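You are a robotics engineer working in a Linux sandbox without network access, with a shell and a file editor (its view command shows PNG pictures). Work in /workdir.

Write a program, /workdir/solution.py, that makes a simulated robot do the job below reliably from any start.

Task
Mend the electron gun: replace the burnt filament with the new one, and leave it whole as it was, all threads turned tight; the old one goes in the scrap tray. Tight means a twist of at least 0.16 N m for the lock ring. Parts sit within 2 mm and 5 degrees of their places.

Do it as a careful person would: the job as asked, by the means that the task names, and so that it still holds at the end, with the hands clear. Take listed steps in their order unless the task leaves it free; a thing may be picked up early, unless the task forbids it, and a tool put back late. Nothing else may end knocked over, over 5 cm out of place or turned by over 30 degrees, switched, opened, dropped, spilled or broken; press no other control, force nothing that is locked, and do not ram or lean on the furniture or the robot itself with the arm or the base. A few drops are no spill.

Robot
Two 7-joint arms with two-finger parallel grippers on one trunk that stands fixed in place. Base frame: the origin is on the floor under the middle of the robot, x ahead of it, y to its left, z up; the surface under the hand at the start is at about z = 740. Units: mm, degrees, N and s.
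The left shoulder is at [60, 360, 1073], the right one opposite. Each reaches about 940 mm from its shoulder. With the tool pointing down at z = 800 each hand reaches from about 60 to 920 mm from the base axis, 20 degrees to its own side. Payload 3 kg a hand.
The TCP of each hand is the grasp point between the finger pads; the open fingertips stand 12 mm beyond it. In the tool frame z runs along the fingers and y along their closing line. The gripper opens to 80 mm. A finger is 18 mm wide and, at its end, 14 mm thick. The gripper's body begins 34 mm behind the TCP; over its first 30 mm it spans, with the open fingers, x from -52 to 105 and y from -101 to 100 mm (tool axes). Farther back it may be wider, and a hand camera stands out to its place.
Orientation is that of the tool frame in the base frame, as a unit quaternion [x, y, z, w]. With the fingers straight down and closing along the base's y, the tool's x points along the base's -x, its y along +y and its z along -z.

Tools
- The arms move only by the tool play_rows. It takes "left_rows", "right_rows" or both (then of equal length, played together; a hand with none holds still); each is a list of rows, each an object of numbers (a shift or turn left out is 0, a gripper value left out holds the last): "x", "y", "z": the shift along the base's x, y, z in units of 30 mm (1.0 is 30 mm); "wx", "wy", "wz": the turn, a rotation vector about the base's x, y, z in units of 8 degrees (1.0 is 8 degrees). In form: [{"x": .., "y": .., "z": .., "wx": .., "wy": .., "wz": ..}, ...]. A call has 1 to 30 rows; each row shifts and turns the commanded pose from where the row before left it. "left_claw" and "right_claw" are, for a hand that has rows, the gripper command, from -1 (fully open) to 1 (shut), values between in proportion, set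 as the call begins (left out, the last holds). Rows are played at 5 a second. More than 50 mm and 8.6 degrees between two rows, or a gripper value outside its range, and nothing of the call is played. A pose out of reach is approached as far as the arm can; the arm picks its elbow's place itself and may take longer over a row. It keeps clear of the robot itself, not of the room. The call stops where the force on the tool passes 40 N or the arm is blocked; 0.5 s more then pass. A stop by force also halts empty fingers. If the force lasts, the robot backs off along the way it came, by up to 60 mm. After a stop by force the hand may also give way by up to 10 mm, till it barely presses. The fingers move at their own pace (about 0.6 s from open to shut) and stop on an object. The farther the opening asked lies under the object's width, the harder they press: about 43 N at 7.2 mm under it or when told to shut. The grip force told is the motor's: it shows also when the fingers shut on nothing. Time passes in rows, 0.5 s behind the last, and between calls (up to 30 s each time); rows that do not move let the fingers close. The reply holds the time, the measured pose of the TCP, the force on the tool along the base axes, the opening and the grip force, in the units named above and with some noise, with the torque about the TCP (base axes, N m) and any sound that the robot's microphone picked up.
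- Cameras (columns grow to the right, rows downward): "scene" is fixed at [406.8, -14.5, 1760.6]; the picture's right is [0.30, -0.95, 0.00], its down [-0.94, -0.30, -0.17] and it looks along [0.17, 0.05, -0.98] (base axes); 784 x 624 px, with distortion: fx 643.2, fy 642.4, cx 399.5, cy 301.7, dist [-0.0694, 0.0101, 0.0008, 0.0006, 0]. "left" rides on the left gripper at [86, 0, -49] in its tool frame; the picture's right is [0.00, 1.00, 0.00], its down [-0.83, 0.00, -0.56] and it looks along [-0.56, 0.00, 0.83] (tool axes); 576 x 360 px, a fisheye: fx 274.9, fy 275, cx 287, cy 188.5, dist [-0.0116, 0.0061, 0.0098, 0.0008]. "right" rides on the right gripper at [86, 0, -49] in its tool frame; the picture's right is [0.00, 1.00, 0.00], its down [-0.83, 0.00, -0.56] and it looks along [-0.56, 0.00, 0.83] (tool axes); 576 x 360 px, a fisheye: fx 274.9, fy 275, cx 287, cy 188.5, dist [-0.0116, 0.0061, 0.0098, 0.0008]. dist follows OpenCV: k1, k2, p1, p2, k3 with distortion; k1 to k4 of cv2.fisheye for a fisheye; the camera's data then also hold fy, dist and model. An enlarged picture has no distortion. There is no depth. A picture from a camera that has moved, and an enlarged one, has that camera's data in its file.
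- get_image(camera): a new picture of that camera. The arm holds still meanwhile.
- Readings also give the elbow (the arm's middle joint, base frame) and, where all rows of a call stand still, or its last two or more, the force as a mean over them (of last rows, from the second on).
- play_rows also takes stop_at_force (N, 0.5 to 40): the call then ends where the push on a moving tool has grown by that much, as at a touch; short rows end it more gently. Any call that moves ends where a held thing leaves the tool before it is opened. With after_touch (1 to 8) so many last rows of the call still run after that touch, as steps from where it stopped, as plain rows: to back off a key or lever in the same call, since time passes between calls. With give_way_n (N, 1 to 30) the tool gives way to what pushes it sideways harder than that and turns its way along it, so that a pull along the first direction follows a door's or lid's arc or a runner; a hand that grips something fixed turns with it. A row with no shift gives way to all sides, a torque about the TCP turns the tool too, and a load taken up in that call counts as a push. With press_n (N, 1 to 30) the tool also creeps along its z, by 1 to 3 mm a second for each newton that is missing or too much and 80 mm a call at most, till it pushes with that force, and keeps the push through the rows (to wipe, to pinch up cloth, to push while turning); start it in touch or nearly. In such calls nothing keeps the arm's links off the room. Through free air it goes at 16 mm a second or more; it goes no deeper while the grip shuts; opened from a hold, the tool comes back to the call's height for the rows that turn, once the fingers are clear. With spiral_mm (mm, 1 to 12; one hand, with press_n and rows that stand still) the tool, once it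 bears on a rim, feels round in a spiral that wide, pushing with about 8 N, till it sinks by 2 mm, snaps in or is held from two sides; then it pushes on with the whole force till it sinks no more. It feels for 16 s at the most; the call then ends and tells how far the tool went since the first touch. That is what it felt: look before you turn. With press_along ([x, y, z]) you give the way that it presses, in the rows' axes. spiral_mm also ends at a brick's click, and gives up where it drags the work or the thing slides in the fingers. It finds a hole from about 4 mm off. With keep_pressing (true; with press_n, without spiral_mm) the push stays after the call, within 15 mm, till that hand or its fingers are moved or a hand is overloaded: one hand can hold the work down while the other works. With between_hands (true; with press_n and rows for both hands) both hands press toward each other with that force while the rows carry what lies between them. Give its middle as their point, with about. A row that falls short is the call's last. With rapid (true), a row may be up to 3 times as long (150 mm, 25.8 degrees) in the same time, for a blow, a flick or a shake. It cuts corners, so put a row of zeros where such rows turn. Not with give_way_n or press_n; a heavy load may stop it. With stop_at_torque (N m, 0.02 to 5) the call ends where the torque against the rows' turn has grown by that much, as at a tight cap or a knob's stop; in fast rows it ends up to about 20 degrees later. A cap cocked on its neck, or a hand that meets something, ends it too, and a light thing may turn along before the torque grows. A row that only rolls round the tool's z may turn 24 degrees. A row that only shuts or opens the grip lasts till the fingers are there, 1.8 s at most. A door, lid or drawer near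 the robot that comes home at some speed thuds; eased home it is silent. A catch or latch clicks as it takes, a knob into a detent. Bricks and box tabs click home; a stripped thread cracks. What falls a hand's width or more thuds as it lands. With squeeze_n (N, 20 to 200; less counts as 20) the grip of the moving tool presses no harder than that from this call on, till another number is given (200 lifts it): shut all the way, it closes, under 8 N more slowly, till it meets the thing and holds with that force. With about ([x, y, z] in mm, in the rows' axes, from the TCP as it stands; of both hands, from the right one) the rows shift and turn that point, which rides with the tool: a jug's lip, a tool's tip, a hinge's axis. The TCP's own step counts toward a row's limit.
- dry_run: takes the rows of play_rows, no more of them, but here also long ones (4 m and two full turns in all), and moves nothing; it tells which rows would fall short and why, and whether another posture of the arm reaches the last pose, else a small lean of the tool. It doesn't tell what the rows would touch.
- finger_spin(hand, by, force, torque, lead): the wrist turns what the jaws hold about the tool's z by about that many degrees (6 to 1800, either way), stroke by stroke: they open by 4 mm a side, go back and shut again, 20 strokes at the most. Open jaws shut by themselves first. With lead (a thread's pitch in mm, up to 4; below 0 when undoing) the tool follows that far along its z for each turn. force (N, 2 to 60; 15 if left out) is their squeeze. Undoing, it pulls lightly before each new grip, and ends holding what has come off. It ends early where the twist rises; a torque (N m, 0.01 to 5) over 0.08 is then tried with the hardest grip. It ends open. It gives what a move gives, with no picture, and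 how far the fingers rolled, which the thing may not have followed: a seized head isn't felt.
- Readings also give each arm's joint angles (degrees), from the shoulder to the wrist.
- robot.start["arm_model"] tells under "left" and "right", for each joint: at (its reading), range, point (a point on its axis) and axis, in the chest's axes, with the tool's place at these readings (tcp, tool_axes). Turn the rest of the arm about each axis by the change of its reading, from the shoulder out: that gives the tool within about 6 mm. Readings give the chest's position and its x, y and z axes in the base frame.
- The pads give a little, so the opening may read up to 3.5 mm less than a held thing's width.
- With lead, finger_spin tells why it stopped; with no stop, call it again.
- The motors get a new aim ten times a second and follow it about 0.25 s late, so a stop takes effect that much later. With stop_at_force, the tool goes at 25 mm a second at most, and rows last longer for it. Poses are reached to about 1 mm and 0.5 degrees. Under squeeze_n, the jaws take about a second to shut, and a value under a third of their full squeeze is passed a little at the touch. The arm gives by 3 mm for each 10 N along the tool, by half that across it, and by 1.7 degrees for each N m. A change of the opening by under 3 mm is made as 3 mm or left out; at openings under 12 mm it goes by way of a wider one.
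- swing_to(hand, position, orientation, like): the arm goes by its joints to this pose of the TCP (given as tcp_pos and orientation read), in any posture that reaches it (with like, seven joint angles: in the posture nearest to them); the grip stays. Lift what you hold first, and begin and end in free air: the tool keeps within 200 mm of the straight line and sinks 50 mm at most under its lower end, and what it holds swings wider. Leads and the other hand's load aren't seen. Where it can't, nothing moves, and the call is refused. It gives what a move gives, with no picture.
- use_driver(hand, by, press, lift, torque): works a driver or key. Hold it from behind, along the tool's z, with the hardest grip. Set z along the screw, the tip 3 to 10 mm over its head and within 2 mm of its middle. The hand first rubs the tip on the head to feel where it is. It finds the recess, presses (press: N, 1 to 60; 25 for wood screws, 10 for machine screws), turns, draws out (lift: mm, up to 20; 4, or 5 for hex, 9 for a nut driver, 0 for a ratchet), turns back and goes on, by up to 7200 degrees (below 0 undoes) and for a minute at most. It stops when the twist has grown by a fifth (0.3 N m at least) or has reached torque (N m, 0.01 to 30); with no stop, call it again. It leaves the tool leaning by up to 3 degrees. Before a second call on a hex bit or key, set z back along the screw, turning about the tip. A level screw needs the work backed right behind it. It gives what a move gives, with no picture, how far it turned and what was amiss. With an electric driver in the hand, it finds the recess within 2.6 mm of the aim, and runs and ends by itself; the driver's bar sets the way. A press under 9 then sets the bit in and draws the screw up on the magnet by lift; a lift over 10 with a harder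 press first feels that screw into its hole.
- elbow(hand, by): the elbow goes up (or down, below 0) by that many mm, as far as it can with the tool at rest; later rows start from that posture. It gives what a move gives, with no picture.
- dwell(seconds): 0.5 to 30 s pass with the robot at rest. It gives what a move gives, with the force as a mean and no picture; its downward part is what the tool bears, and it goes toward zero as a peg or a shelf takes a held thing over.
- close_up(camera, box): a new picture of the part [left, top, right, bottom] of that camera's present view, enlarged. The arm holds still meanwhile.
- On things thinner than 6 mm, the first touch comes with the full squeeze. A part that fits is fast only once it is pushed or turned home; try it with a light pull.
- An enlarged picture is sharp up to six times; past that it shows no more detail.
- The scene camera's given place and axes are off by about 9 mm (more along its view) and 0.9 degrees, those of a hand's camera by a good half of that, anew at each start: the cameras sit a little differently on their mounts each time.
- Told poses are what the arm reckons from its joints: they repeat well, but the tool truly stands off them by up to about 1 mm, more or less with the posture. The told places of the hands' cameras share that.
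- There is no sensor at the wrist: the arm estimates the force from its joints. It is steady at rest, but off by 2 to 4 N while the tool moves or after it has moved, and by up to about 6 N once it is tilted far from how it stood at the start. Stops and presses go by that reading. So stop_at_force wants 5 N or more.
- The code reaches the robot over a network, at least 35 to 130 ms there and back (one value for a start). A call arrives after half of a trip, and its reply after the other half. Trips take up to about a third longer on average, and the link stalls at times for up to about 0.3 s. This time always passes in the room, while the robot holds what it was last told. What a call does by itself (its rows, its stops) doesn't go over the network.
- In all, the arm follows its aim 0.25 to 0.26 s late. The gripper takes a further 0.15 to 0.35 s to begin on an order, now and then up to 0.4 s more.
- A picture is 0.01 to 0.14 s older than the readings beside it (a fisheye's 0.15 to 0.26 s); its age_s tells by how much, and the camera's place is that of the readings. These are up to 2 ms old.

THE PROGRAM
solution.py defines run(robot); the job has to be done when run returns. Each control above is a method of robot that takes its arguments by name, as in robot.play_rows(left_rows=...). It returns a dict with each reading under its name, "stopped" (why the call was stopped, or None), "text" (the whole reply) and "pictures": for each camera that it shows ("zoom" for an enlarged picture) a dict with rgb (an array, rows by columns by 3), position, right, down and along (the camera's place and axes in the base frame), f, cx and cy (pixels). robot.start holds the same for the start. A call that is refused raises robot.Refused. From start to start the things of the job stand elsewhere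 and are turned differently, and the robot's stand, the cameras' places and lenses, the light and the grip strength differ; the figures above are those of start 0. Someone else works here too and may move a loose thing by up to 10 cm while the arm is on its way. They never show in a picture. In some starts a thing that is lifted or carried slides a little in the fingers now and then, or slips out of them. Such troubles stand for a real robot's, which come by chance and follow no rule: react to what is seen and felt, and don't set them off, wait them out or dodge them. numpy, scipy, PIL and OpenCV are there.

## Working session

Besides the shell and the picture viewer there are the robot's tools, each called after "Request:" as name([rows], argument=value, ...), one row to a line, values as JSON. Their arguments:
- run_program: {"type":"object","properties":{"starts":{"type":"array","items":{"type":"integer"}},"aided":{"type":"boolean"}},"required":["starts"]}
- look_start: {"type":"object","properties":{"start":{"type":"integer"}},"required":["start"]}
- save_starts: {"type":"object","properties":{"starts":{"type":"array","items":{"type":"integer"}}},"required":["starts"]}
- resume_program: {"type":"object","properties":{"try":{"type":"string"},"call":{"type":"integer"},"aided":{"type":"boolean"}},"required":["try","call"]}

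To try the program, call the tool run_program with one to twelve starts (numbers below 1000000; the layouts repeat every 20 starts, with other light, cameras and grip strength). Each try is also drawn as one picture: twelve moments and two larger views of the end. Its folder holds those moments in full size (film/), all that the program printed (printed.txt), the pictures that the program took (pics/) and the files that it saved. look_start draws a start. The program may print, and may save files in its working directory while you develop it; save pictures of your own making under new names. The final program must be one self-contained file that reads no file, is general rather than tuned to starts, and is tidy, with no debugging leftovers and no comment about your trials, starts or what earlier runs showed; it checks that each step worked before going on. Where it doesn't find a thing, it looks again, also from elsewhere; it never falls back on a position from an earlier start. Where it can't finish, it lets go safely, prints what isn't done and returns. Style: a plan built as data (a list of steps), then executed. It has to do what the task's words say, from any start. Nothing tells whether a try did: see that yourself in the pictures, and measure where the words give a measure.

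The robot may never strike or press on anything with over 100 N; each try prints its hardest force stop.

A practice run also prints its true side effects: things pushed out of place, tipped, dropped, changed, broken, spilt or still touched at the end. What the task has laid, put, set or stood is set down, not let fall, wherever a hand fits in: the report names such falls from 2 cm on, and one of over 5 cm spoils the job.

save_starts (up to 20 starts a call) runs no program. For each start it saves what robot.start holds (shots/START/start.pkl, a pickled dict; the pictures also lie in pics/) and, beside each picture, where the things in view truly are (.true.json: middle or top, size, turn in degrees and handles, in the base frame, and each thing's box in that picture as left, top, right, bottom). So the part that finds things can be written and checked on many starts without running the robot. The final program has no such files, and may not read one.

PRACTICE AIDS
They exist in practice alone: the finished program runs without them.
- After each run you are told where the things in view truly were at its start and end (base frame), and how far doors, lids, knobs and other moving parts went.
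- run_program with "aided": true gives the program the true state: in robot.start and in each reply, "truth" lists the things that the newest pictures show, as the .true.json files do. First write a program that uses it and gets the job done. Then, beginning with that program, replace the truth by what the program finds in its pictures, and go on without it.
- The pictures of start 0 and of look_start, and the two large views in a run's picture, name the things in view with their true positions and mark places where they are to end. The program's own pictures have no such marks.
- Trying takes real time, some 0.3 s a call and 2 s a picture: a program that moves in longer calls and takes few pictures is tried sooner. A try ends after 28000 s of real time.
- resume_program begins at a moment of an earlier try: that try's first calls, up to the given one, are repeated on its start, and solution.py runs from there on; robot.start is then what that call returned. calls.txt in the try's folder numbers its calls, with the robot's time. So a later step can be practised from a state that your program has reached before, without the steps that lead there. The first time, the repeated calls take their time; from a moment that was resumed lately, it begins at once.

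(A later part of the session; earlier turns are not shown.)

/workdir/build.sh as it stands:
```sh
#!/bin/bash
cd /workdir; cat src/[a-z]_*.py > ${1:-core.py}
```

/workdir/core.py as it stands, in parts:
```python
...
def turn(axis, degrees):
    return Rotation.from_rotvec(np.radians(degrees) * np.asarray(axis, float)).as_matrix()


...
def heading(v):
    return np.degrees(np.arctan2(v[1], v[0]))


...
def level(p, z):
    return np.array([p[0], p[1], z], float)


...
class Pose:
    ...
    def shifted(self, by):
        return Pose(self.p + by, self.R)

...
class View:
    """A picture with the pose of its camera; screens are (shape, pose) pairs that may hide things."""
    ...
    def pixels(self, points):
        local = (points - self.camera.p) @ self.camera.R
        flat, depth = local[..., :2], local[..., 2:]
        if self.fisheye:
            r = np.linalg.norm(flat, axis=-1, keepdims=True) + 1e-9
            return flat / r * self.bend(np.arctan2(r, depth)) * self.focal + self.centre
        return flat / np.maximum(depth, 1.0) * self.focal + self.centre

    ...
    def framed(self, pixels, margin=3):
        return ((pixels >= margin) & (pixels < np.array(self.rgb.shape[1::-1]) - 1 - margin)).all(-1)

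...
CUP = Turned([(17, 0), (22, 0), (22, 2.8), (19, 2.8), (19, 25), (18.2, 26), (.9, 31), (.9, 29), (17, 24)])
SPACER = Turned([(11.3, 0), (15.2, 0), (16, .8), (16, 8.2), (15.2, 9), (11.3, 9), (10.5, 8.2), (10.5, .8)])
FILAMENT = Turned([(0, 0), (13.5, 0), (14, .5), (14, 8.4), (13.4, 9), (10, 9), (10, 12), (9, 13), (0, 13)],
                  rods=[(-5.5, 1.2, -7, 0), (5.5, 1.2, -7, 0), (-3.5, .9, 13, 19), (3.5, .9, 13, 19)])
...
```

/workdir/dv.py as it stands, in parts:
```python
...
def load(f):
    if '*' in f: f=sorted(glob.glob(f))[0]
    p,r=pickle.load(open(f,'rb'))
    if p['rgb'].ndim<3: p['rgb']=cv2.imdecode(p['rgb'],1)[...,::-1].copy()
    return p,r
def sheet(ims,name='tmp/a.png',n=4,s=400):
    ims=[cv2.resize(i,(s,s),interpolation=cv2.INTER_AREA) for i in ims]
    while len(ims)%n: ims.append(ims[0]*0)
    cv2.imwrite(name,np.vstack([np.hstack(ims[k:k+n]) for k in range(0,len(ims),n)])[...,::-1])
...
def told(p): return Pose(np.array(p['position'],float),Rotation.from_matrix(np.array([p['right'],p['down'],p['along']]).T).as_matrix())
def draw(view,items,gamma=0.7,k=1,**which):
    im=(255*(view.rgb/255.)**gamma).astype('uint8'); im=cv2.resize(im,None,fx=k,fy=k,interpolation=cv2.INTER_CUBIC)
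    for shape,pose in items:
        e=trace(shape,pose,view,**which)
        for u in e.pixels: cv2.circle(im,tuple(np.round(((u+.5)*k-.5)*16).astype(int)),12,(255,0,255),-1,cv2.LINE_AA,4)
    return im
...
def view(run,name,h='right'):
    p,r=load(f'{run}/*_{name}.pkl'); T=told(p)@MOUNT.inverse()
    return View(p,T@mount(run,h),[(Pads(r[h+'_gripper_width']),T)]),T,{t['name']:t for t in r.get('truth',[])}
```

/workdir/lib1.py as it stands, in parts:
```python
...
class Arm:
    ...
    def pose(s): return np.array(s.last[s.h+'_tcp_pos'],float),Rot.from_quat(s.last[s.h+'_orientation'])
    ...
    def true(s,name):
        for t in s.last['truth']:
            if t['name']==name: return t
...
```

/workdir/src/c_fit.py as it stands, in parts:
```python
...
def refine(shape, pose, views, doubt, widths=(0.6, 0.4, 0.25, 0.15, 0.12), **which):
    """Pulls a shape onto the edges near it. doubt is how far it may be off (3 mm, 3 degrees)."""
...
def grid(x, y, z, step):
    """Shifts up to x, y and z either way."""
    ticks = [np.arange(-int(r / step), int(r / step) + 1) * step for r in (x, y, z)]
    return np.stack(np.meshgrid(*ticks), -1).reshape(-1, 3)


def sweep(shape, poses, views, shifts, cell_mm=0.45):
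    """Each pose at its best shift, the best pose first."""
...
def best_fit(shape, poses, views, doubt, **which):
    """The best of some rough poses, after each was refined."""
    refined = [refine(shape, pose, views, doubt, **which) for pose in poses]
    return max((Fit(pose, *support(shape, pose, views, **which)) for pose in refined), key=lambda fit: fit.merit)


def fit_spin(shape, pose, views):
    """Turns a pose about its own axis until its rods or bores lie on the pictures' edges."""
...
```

View /workdir/tmp/a.png

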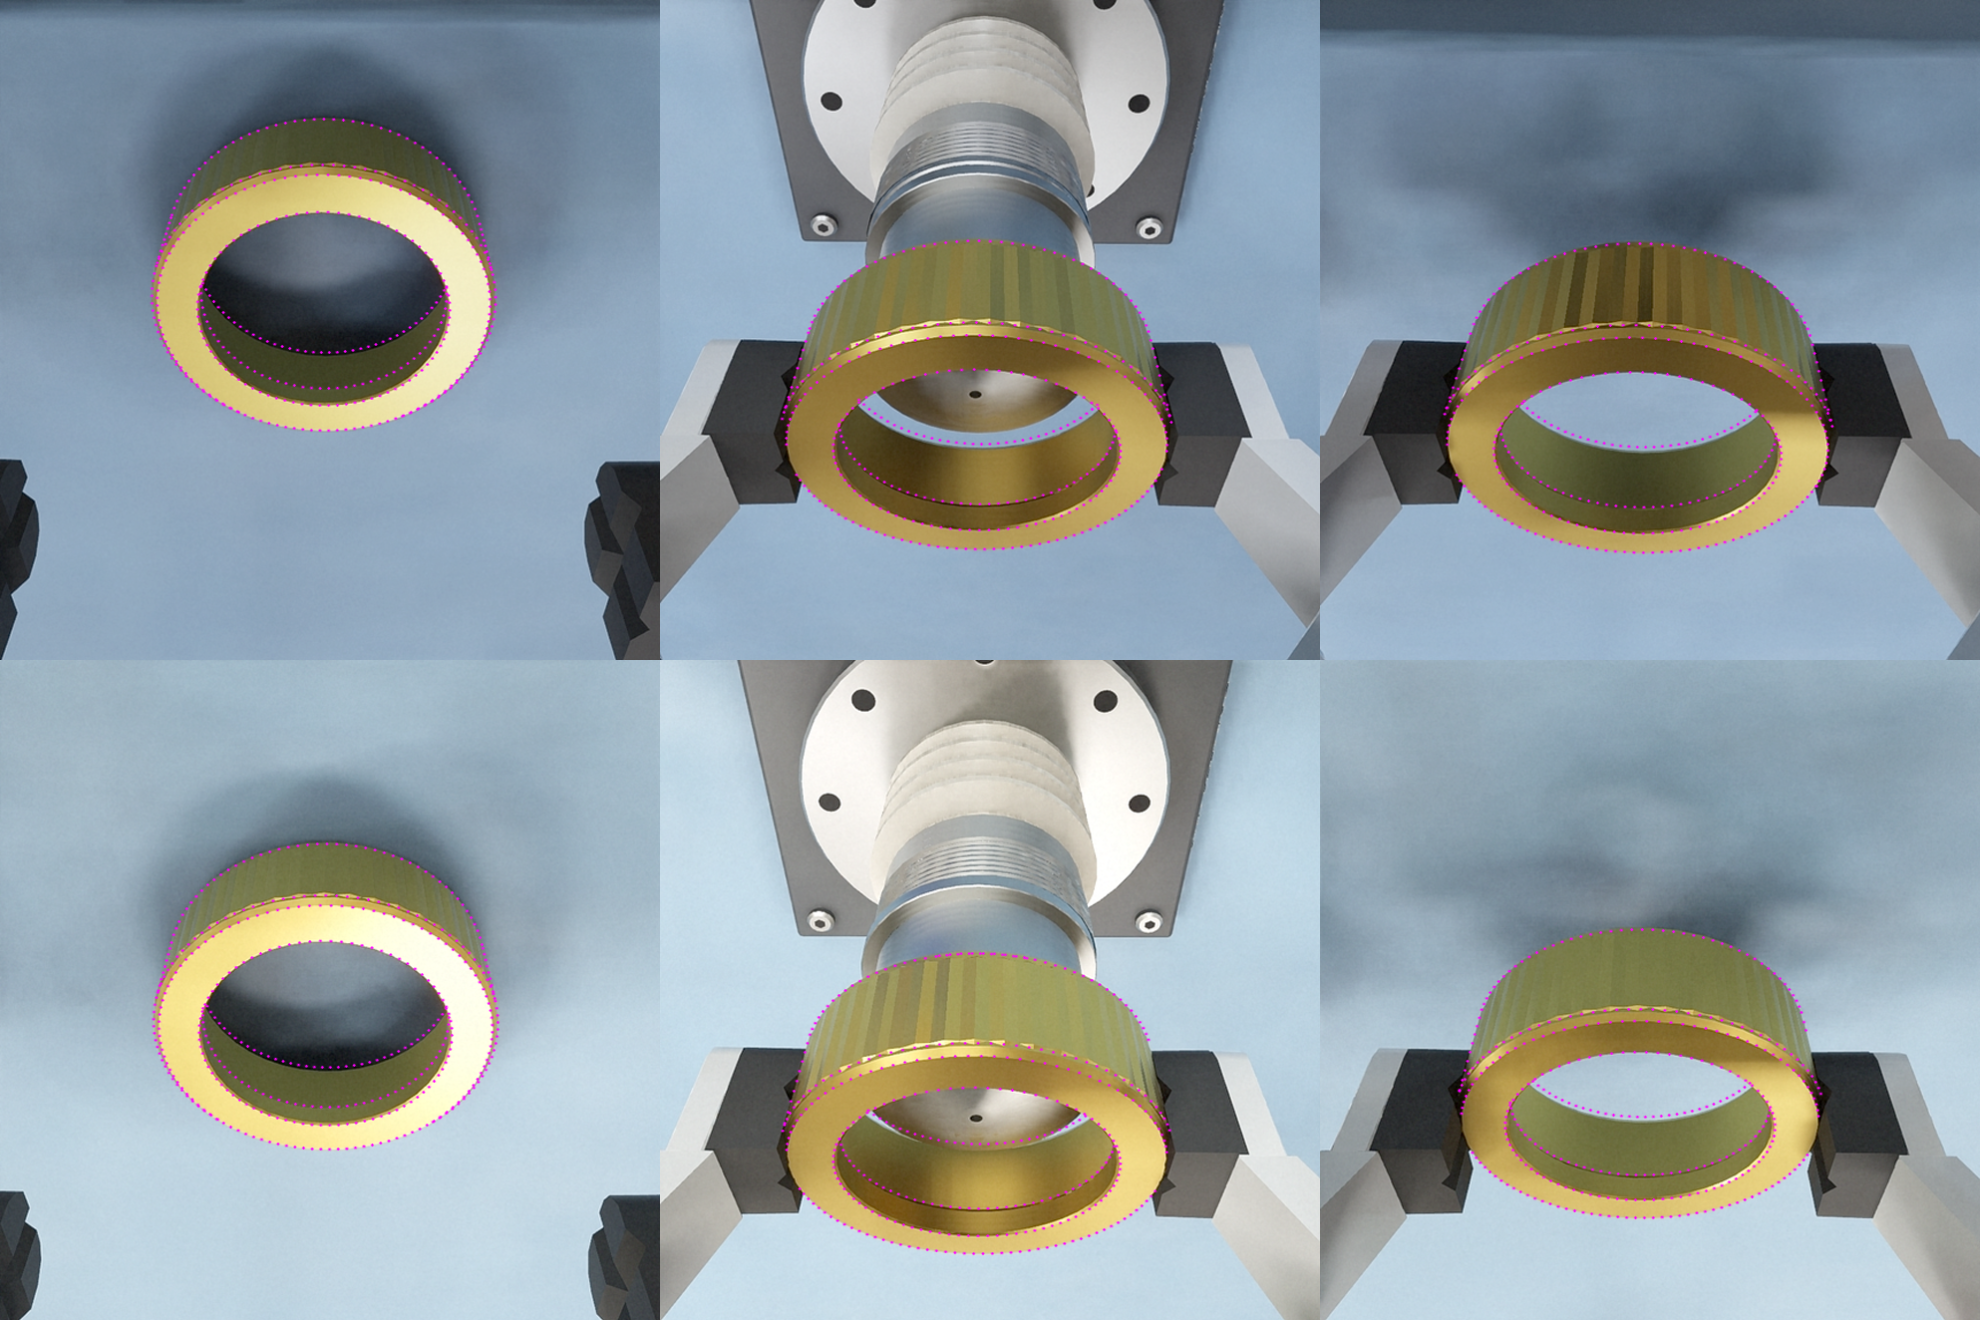

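```bash
cd /workdir && cat >> dv.py <<'EOF'
import json
def truth(s):
    T={}
    for f in glob.glob(f'shots/{s%20}/**/*.true.json',recursive=True):
        j=json.load(open(f)); j=j if isinstance(j,list) else j.get('things',j)
        for t in j: T[t['name']]=t
    return T
EOF
python - <<'EOF'
from dv import *
ims=[]
for s in range(20):
    T=truth(s)
    g,f,tr,h=[np.array(T[n]['centre']) if n in T else np.zeros(3) for n in('dust cover','new filament','scrap tray','filament holder')]
    d=lambda p,s:int(np.hypot(p[0]-60,p[1]-360*s))
    print(s,'gun',g[:2],'R',d(g,-1),'L',d(g,1),'| fil',f,T['new filament']['tilt'],'R',d(f,-1),'L',d(f,1),'dg',int(np.hypot(*(f-g)[:2])),'dh',int(np.hypot(*(f-h)[:2])),'| tray',tr[:2],'R',d(tr,-1),'L',d(tr,1))
print(T.keys())
for s in (0,3,7,12,15,18):
    st=pickle.load(open(f'shots/{s}/start.pkl','rb')); ims.append(np.hstack([st['pictures'][h]['rgb'] for h in('left','right')]))
cv2.imwrite('tmp/a.png',cv2.resize(np.hstack([np.vstack(ims[:3]),np.vstack(ims[3:])])[...,::-1],None,fx=.85,fy=.85,interpolation=cv2.INTER_AREA))
EOF
```

```text
0 gun [620. 100.] R 724 L 617 | fil [495. -60. 751.] 144 R 528 L 604 dg 203 dh 73 | tray [ 654. -195.] R 616 L 812
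1 gun [670.  50.] R 734 L 684 | fil [655. -68. 753.] 0 R 662 L 732 dg 118 dh 92 | tray [0. 0.] R 364 L 364
2 gun [620. 100.] R 724 L 617 | fil [526. -31. 753.] 0 R 570 L 608 dg 161 dh 180 | tray [ 689. -146.] R 664 L 807
3 gun [570. 200.] R 757 L 534 | fil [527. -97. 753.] 0 R 535 L 653 dg 300 dh 115 | tray [634.  11.] R 683 L 671
4 gun [720. 100.] R 804 L 709 | fil [560. -47. 753.] 0 R 589 L 644 dg 217 dh 142 | tray [ 763. -189.] R 723 L 891
5 gun [670. 150.] R 795 L 645 | fil [ 663. -177.  753.] 0 R 630 L 807 dg 327 dh 234 | tray [706.   6.] R 742 L 736
6 gun [570.   0.] R 624 L 624 | fil [ 427. -126.  753.] 0 R 435 L 609 dg 190 dh 133 | tray [ 695. -143.] R 671 L 810
7 gun [570. 100.] R 686 L 572 | fil [ 517. -134.  753.] 43 R 509 L 672 dg 239 dh 58 | tray [ 617. -191.] R 582 L 783
8 gun [570. 150.] R 721 L 551 | fil [535.  49. 753.] 0 R 626 L 567 dg 106 dh 131 | tray [633. -42.] R 655 L 699
9 gun [620.   0.] R 665 L 665 | fil [ 607. -104.  753.] 0 R 603 L 717 dg 104 dh 147 | tray [ 765. -261.] R 711 L 939
10 gun [720.  50.] R 776 L 729 | fil [605. -54. 751.] 144 R 625 L 684 dg 155 dh 69 | tray [0. 0.] R 364 L 364
11 gun [670. 100.] R 764 L 663 | fil [ 689. -199.  753.] 0 R 649 L 841 dg 299 dh 103 | tray [793. -86.] R 782 L 858
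12 gun [570. 100.] R 686 L 572 | fil [463.  97. 753.] 0 R 609 L 481 dg 107 dh 157 | tray [640. -85.] R 641 L 731
13 gun [570.   0.] R 624 L 624 | fil [ 496. -149.  753.] 0 R 484 L 670 dg 166 dh 70 | tray [ 722. -254.] R 670 L 902
14 gun [570. 100.] R 686 L 572 | fil [ 455. -168.  753.] 0 R 439 L 659 dg 291 dh 144 | tray [ 620. -168.] R 592 L 769
15 gun [570. 200.] R 757 L 534 | fil [484.  60. 753.] 44 R 596 L 519 dg 164 dh 61 | tray [721. -42.] R 733 L 773
16 gun [620. 200.] R 791 L 582 | fil [631.  66. 753.] 0 R 712 L 642 dg 134 dh 110 | tray [765. -37.] R 775 L 809
17 gun [570. 100.] R 686 L 572 | fil [429.  64. 753.] 0 R 562 L 473 dg 145 dh 176 | tray [635. -85.] R 637 L 727
18 gun [570. 100.] R 686 L 572 | fil [581. -27. 753.] 0 R 618 L 649 dg 127 dh 121 | tray [ 641. -144.] R 619 L 769
19 gun [570. 100.] R 686 L 572 | fil [398. -32. 753.] 0 R 470 L 517 dg 216 dh 168 | tray [ 731. -105.] R 717 L 816
dict_keys(['new filament', 'dust cover', 'lock ring', 'gun scrap', 'filament holder', 'scrap tray', 'leaflet'])
```

View /workdir/tmp/a.png

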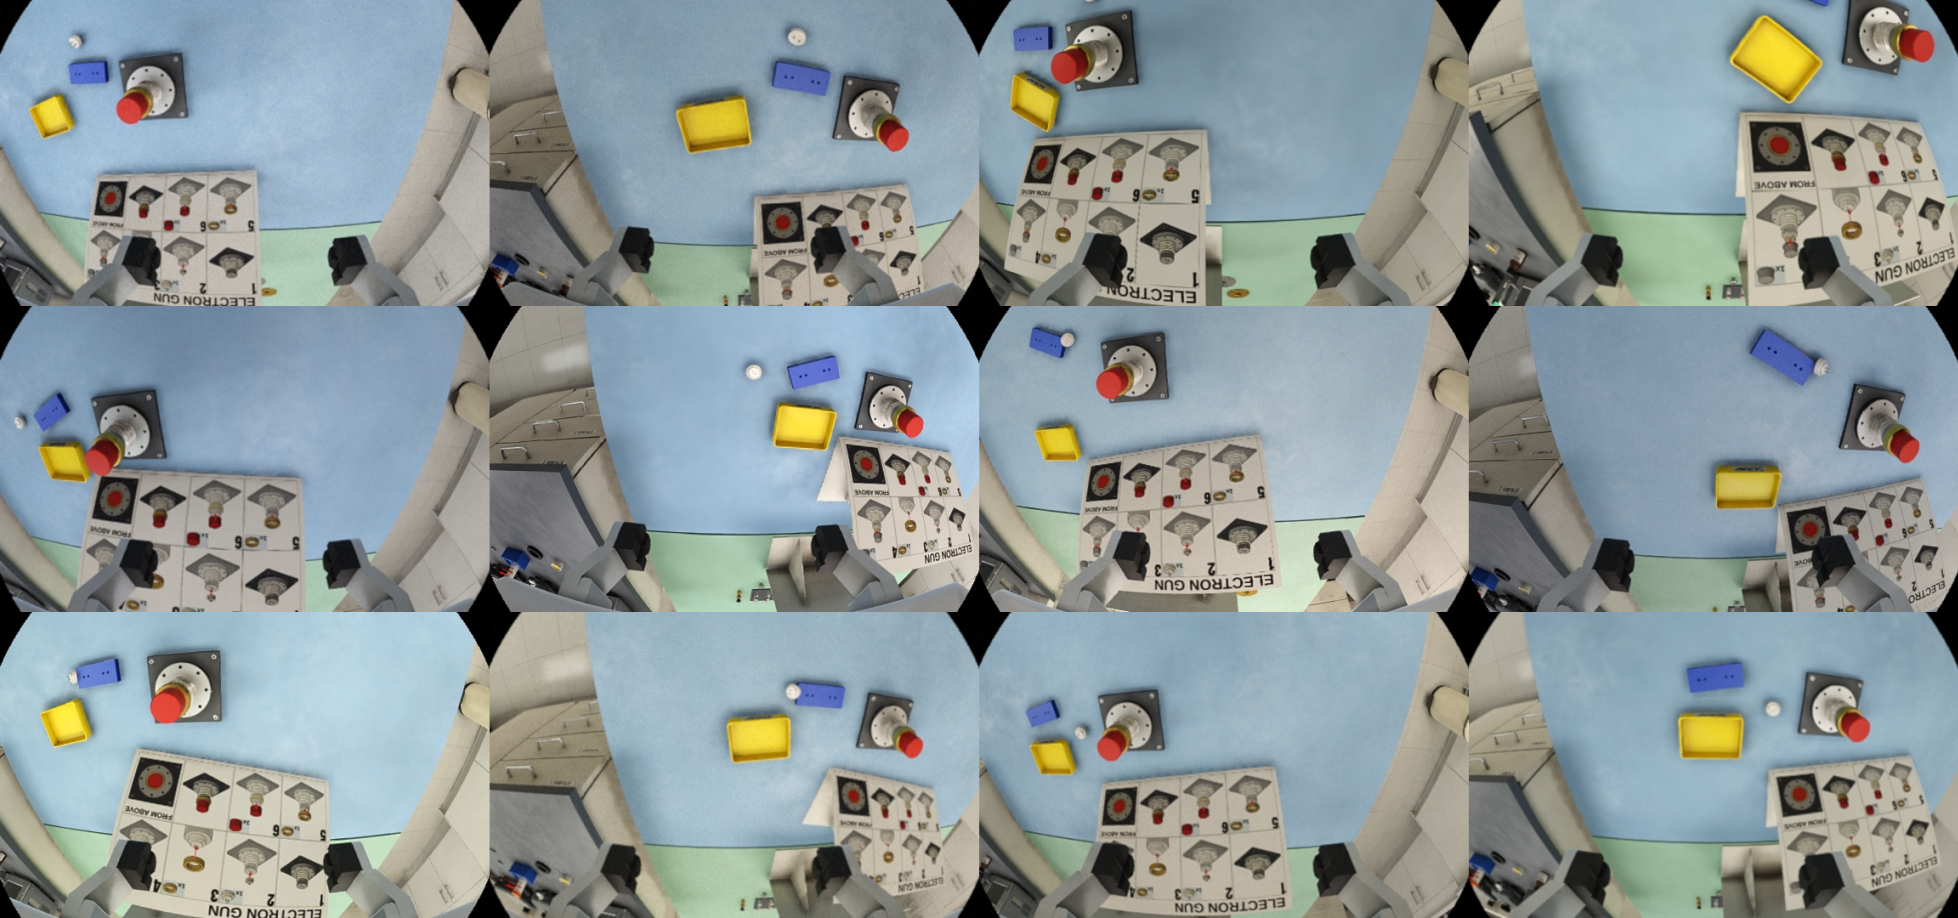

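```bash
cd /workdir && cat > t8.py <<'EOF'
from dv import *
xs=np.arange(150,1000,3.); ys=np.arange(-550,650,3.)
Gd=np.stack(np.meshgrid(xs,ys,indexing='ij'),-1)
ims=[]
for s in range(20):
    T=truth(s); st=pickle.load(open(f'shots/{s}/start.pkl','rb'))
    p=st['pictures']['right']; v=View(p,told(p))
    L=np.log(cv2.GaussianBlur(v.rgb.astype(np.float32),(0,0),1)+8)
    u=v.pixels(np.dstack([Gd,np.full(Gd.shape[:2],740.)])).astype(np.float32)
    seen=v.framed(u)&(u[...,1]<255)&(np.linalg.norm(u-v.centre,axis=2)<285)
    M=cv2.remap(L,u,None,cv2.INTER_LINEAR); ref=np.median(M[seen],0)
    f=lambda L:np.stack([L.mean(-1),L[...,0]-L[...,2],L[...,1]-(L[...,0]+L[...,2])/2],-1)
    F=f(M-ref); m=seen&(abs(F[...,1])<.15)&(abs(F[...,2])<.08)
    out=[]
    for n in('new filament','dust cover','scrap tray','filament holder'):
        if n in T:
            q=v.pixels(np.array(T[n]['centre'])).astype(int)
            if v.framed(q,12):
                W=f(L[q[1]-10:q[1]+11,q[0]-10:q[0]+11]-ref).reshape(-1,3); k=abs(W[:,1])>.5*np.percentile(abs(W[:,1]),90); out.append(np.median(W[k],0)); continue
        out.append(np.zeros(3))
    print(s,np.exp(ref).round()-8,F[m].std(0),*out)
    if s in(0,3,7,15): ims.append(np.hstack([np.clip(128+F[...,i]*k,0,255)*seen for i,k in enumerate((150,400,800))]).astype('uint8'))
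cv2.imwrite('tmp/a.png',np.vstack(ims))
EOF
python t8.py
```

```text
0 [142. 161. 175.] [0.11 0.03 0.01] [ 0.19  0.3  -0.01] [-0.6   1.51 -0.51] [-0.2   1.68  0.59] [-0.32 -0.53 -0.21]
1 [156. 178. 193.] [0.06 0.02 0.  ] [ 0.2   0.22 -0.02] [-0.51  1.29 -0.43] [0. 0. 0.] [-0.31 -0.48 -0.2 ]
2 [115. 143. 164.] [0.11 0.03 0.01] [ 0.27  0.37 -0.02] [-0.73  1.67 -0.6 ] [-0.21  1.86  0.62] [-0.34 -0.52 -0.24]
3 [155. 178. 191.] [0.12 0.03 0.01] [ 0.23  0.26 -0.02] [-0.54  1.46 -0.53] [-0.1   1.48  0.5 ] [-0.25 -0.53 -0.24]
4 [170. 205. 227.] [0.1  0.02 0.01] [ 0.14  0.29 -0.02] [-1.09  1.56 -0.62] [-0.2   1.54  0.55] [-0.28 -0.43 -0.2 ]
5 [157. 163. 167.] [0.11 0.02 0.01] [ 0.17  0.28 -0.  ] [-0.77  1.5  -0.5 ] [-0.18  1.54  0.56] [-0.37 -0.6  -0.23]
6 [163. 188. 209.] [0.09 0.02 0.  ] [ 0.18  0.3  -0.02] [-0.64  1.49 -0.51] [-0.12  1.42  0.49] [-0.37 -0.56 -0.22]
7 [163. 185. 196.] [0.09 0.03 0.01] [ 0.1   0.25 -0.02] [-0.73  1.58 -0.52] [-0.16  1.45  0.5 ] [-0.36 -0.56 -0.2 ]
8 [160. 189. 205.] [0.09 0.03 0.01] [ 0.13  0.25 -0.02] [-0.83  1.43 -0.49] [-0.09  1.19  0.39] [-0.27 -0.42 -0.2 ]
9 [130. 152. 167.] [0.12 0.03 0.  ] [ 0.23  0.28 -0.01] [-0.76  1.63 -0.57] [-0.05  1.49  0.49] [-0.3  -0.6  -0.23]
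10 [126. 156. 178.] [0.08 0.02 0.  ] [ 0.17  0.31 -0.02] [-0.49  1.28 -0.44] [0. 0. 0.] [-0.28 -0.42 -0.2 ]
11 [148. 176. 198.] [0.11 0.03 0.  ] [ 0.19  0.33 -0.02] [-0.62  1.59 -0.56] [-0.04  1.38  0.43] [-0.34 -0.53 -0.22]
12 [151. 175. 175.] [0.12 0.04 0.01] [0. 0. 0.] [-1.15  1.72 -0.68] [-0.18  1.72  0.6 ] [0. 0. 0.]
13 [133. 160. 181.] [0.09 0.02 0.01] [ 0.27  0.37 -0.02] [-0.74  1.73 -0.61] [-0.23  1.81  0.58] [-0.31 -0.52 -0.24]
14 [148. 172. 178.] [0.12 0.03 0.01] [0. 0. 0.] [-0.7   1.49 -0.55] [-0.14  1.62  0.56] [-0.46 -0.8  -0.27]
15 [135. 154. 168.] [0.13 0.04 0.01] [-0.42 -0.61 -0.21] [-0.97  1.5  -0.55] [0.01 0.99 0.29] [-0.31 -0.57 -0.2 ]
16 [162. 184. 194.] [0.12 0.04 0.01] [ 0.23  0.22 -0.03] [-1.21  1.63 -0.68] [-0.08  1.35  0.46] [-0.37 -0.71 -0.24]
17 [150. 175. 198.] [0.11 0.04 0.01] [0. 0. 0.] [-0.74  1.6  -0.57] [-0.15  1.58  0.54] [0. 0. 0.]
18 [145. 171. 181.] [0.09 0.03 0.  ] [ 0.21  0.29 -0.03] [-0.57  1.45 -0.5 ] [-0.18  1.67  0.57] [-0.41 -0.69 -0.23]
19 [153. 178. 196.] [0.1  0.04 0.01] [0. 0. 0.] [-0.79  1.47 -0.55] [-0.1   1.35  0.43] [-0.38 -0.64 -0.22]
```

View /workdir/tmp/a.png

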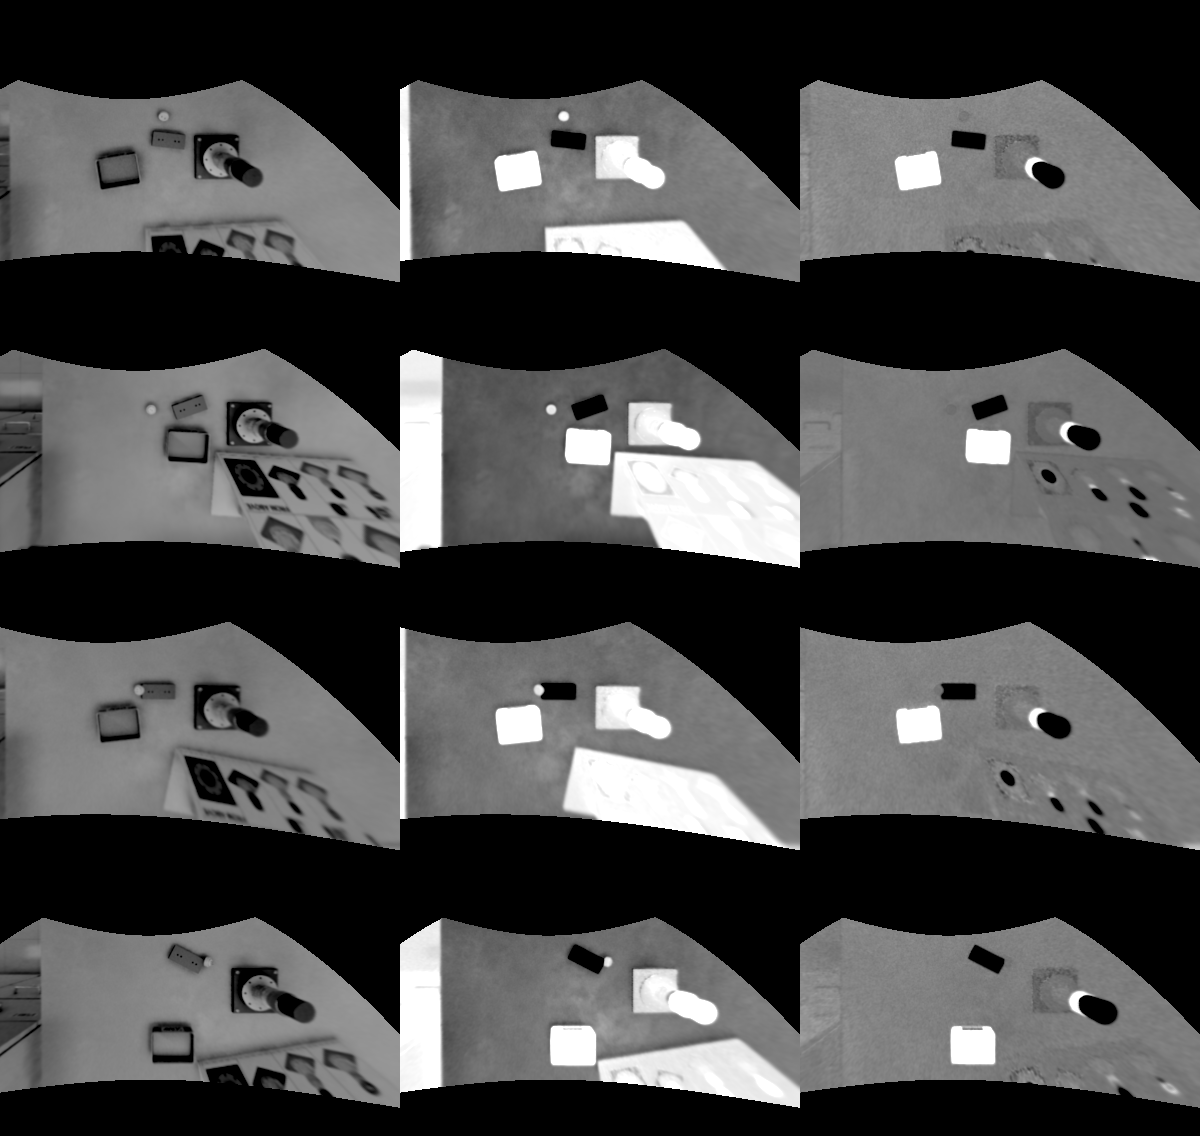

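```bash
cd /workdir && cat >> src/c_fit.py <<'EOF'
def all_ways_up(spacing=14):
    """Rotations that point an axis in all directions, the upright one first."""
    return [turn(Z, azimuth) @ turn(Y, tilt)
            for tilt in np.linspace(0, 180, round(180 / spacing) + 1)
            for azimuth in np.linspace(0, 360, max(1, round(360 / spacing * np.sin(np.radians(tilt)))), False)]


def fit_near(shape, guess, views, reach=5):
    """Fits a shape that lies about as guessed."""
    levels = [guess.shifted(Z * z) for z in np.arange(-reach, reach + 0.1, reach / 2)]
    rough = sweep(shape, levels, views, grid(reach, reach, reach / 4, 0.5))
    return best_fit(shape, rough[:3], views, [3, 3, 3, 3, 3, 3])


def fit_any_way(shape, ground, views):
    """Fits a shape that lies any way up, on or a little over some point of the ground."""
    hull = shape.hull() - shape.middle
    poses = [Pose(ground + Z * (5 - (hull @ R[2]).min()) - R @ shape.middle, R) for R in all_ways_up()]
    rough = sweep(shape, poses, views, grid(15, 15, 10, 1.0), cell_mm=1.0)
    closer = [refine(shape, pose, views, [5, 5, 5, 15, 15, 15], (1.2, 0.9, 0.6), pitch=1.5) for pose in rough[:16]]
    return best_fit(shape, closer, views, [3, 3, 3, 8, 8, 8])


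EOF
./build.sh; cat > t9.py <<'EOF'
from dv import *
import time
ims=[]
for st in (40,47,55,46,48):
    run=f'runs/011_start{st}'
    V=[view(run,f'fil{y}') for y in (-45,45,135)]
    t=V[-1][2]['new filament']; print(st,t['centre'],t['tilt'],t['yaw'])
    for a,b in ((0,1),(1,2)):
        vs=[V[a][0],V[b][0]]; t0=time.time()
        g=level(np.array(t['centre'])+[4,-3,0],740)
        f=fit_any_way(FILAMENT,g,vs); t1=time.time(); s=fit_spin(FILAMENT,f.pose,vs)
        print('  ',f.pose([0,0,6]),round(f.pose.tilt,1),round(heading(f.pose.axis)),round(f.share,2),'spin',round(heading(s.pose.R[:,0])),round(s.share,2),round(t1-t0,1),round(time.time()-t1,1))
    for sh in (SPACER,CUP): print('   false',round(fit_any_way(sh,g,vs).share,2))
    print('   upright',[round(fit_near(FILAMENT,Pose(level(t['centre'],747)),[v]).share,2) for v in vs])
    ims+= [draw(v,[(FILAMENT,s.pose)],details=True,pitch=1.2) for v in vs]
sheet(ims[:8],n=4,s=480)
EOF
python t9.py; python - <<'EOF'
import pickle
for s in (0,5,9):
    st=pickle.load(open(f'/workdir/shots/{s}/start.pkl','rb')); print(st['chest position'],st['right_tcp_pos'],st['left_tcp_pos'],st['right_orientation'])
print(st['arm_model']['right'])
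EOF
grep -h -A3 -i "dry" runs/00*/printed.txt | head -20
```

```text
40 [495.0, -60.0, 751.0] 144 58.0
   [494.52 -60.09 750.43] 144.5 147 0.57 spin -122 0.55 2.5 0.1
   [494.68 -59.97 750.47] 144.8 147 0.62 spin -123 0.51 2.2 0.1
   false 0.17
   false 0.09
   upright [np.float64(0.15), np.float64(0.28)]
47 [517.0, -134.0, 753.0] 43 5.0
   [ 517.02 -132.67  752.91] 43.0 -93 0.64 spin 1 0.39 2.5 0.1
   [ 516.61 -133.05  753.71] 43.6 -93 0.61 spin 4 0.38 2.5 0.1
   false 0.19
   false 0.1
   upright [np.float64(0.29), np.float64(0.27)]
55 [484.0, 60.0, 753.0] 44 11.0
   [484.65  60.23 753.26] 43.9 73 0.62 spin -171 0.39 3.1 0.2
   [484.36  60.32 753.35] 44.0 74 0.63 spin -169 0.4 3.4 0.2
   false 0.24
   false 0.08
   upright [np.float64(0.13), np.float64(0.16)]
46 [427.0, -126.0, 753.0] 0 -91.0
   [ 428.15 -125.76  753.46] 0.3 -51 0.52 spin -89 0.45 2.9 0.2
   [ 428.11 -125.68  753.23] 0.3 -66 0.65 spin -93 0.48 3.6 0.2
   false 0.2
   false 0.08
   upright [np.float64(0.73), np.float64(0.64)]
48 [473.0, 14.0, 752.0] 30 -9.0
   [462.  -4. 748.] 0.0 0 0.0 spin -4 0.0 2.3 0.2
   [462.  -4. 748.] 0.0 0 0.0 spin -4 0.0 2.2 0.1
   false 0.0
   false 0.0
   upright [0.0, 0.0]
[-0.0, -0.1, 1072.9] [563.1, -161.6, 1073.9] [588.8, 276.0, 1120.0] [0.0, 1.0, 0.0, 0.0]
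[0.2, -0.2, 1073.0] [671.0, -177.6, 1076.6] [442.4, 305.1, 1141.5] [0.0, 1.0, -0.001, 0.001]
[-0.1, 0.1, 1073.0] [556.6, -342.6, 1133.4] [647.2, 266.1, 1083.0] [0.0, 1.0, 0.0, -0.001]
{'at': [3.13, -10.97, -1.03, 121.62, -0.24, 69.42, 2.19], 'range': [[-164.0, 164.0], [-99.0, 99.0], [-164.0, 164.0], [6.0, 174.0], [-164.0, 164.0], [-33.0, 179.0], [-209.0, 119.0]], 'point': [[60.0, -360.0, 0.0], [60.0, -360.0, 0.0], [0.0, -363.3, 310.2], [80.9, -360.3, 325.9], [469.1, -345.8, 267.6], [469.1, -345.8, 267.6], [556.8, -342.5, 160.5]], 'axis': [[0.0, 0.0, 1.0], [-0.0545, 0.9985, 0.0], [-0.19, -0.0104, 0.9817], [-0.0369, 0.9993, 0.0034], [0.935, 0.0357, -0.3528], [-0.0384, 0.9993, -0.0005], [-0.0014, -0.0005, -1.0]], 'slides': [False, False, False, False, False, False, False], 'tcp': [556.7, -342.5, 60.5], 'tool_axes': [[-1.0, -0.0002, 0.0014], [-0.0002, 1.0, -0.0005], [-0.0014, -0.0005, -1.0]]}
```

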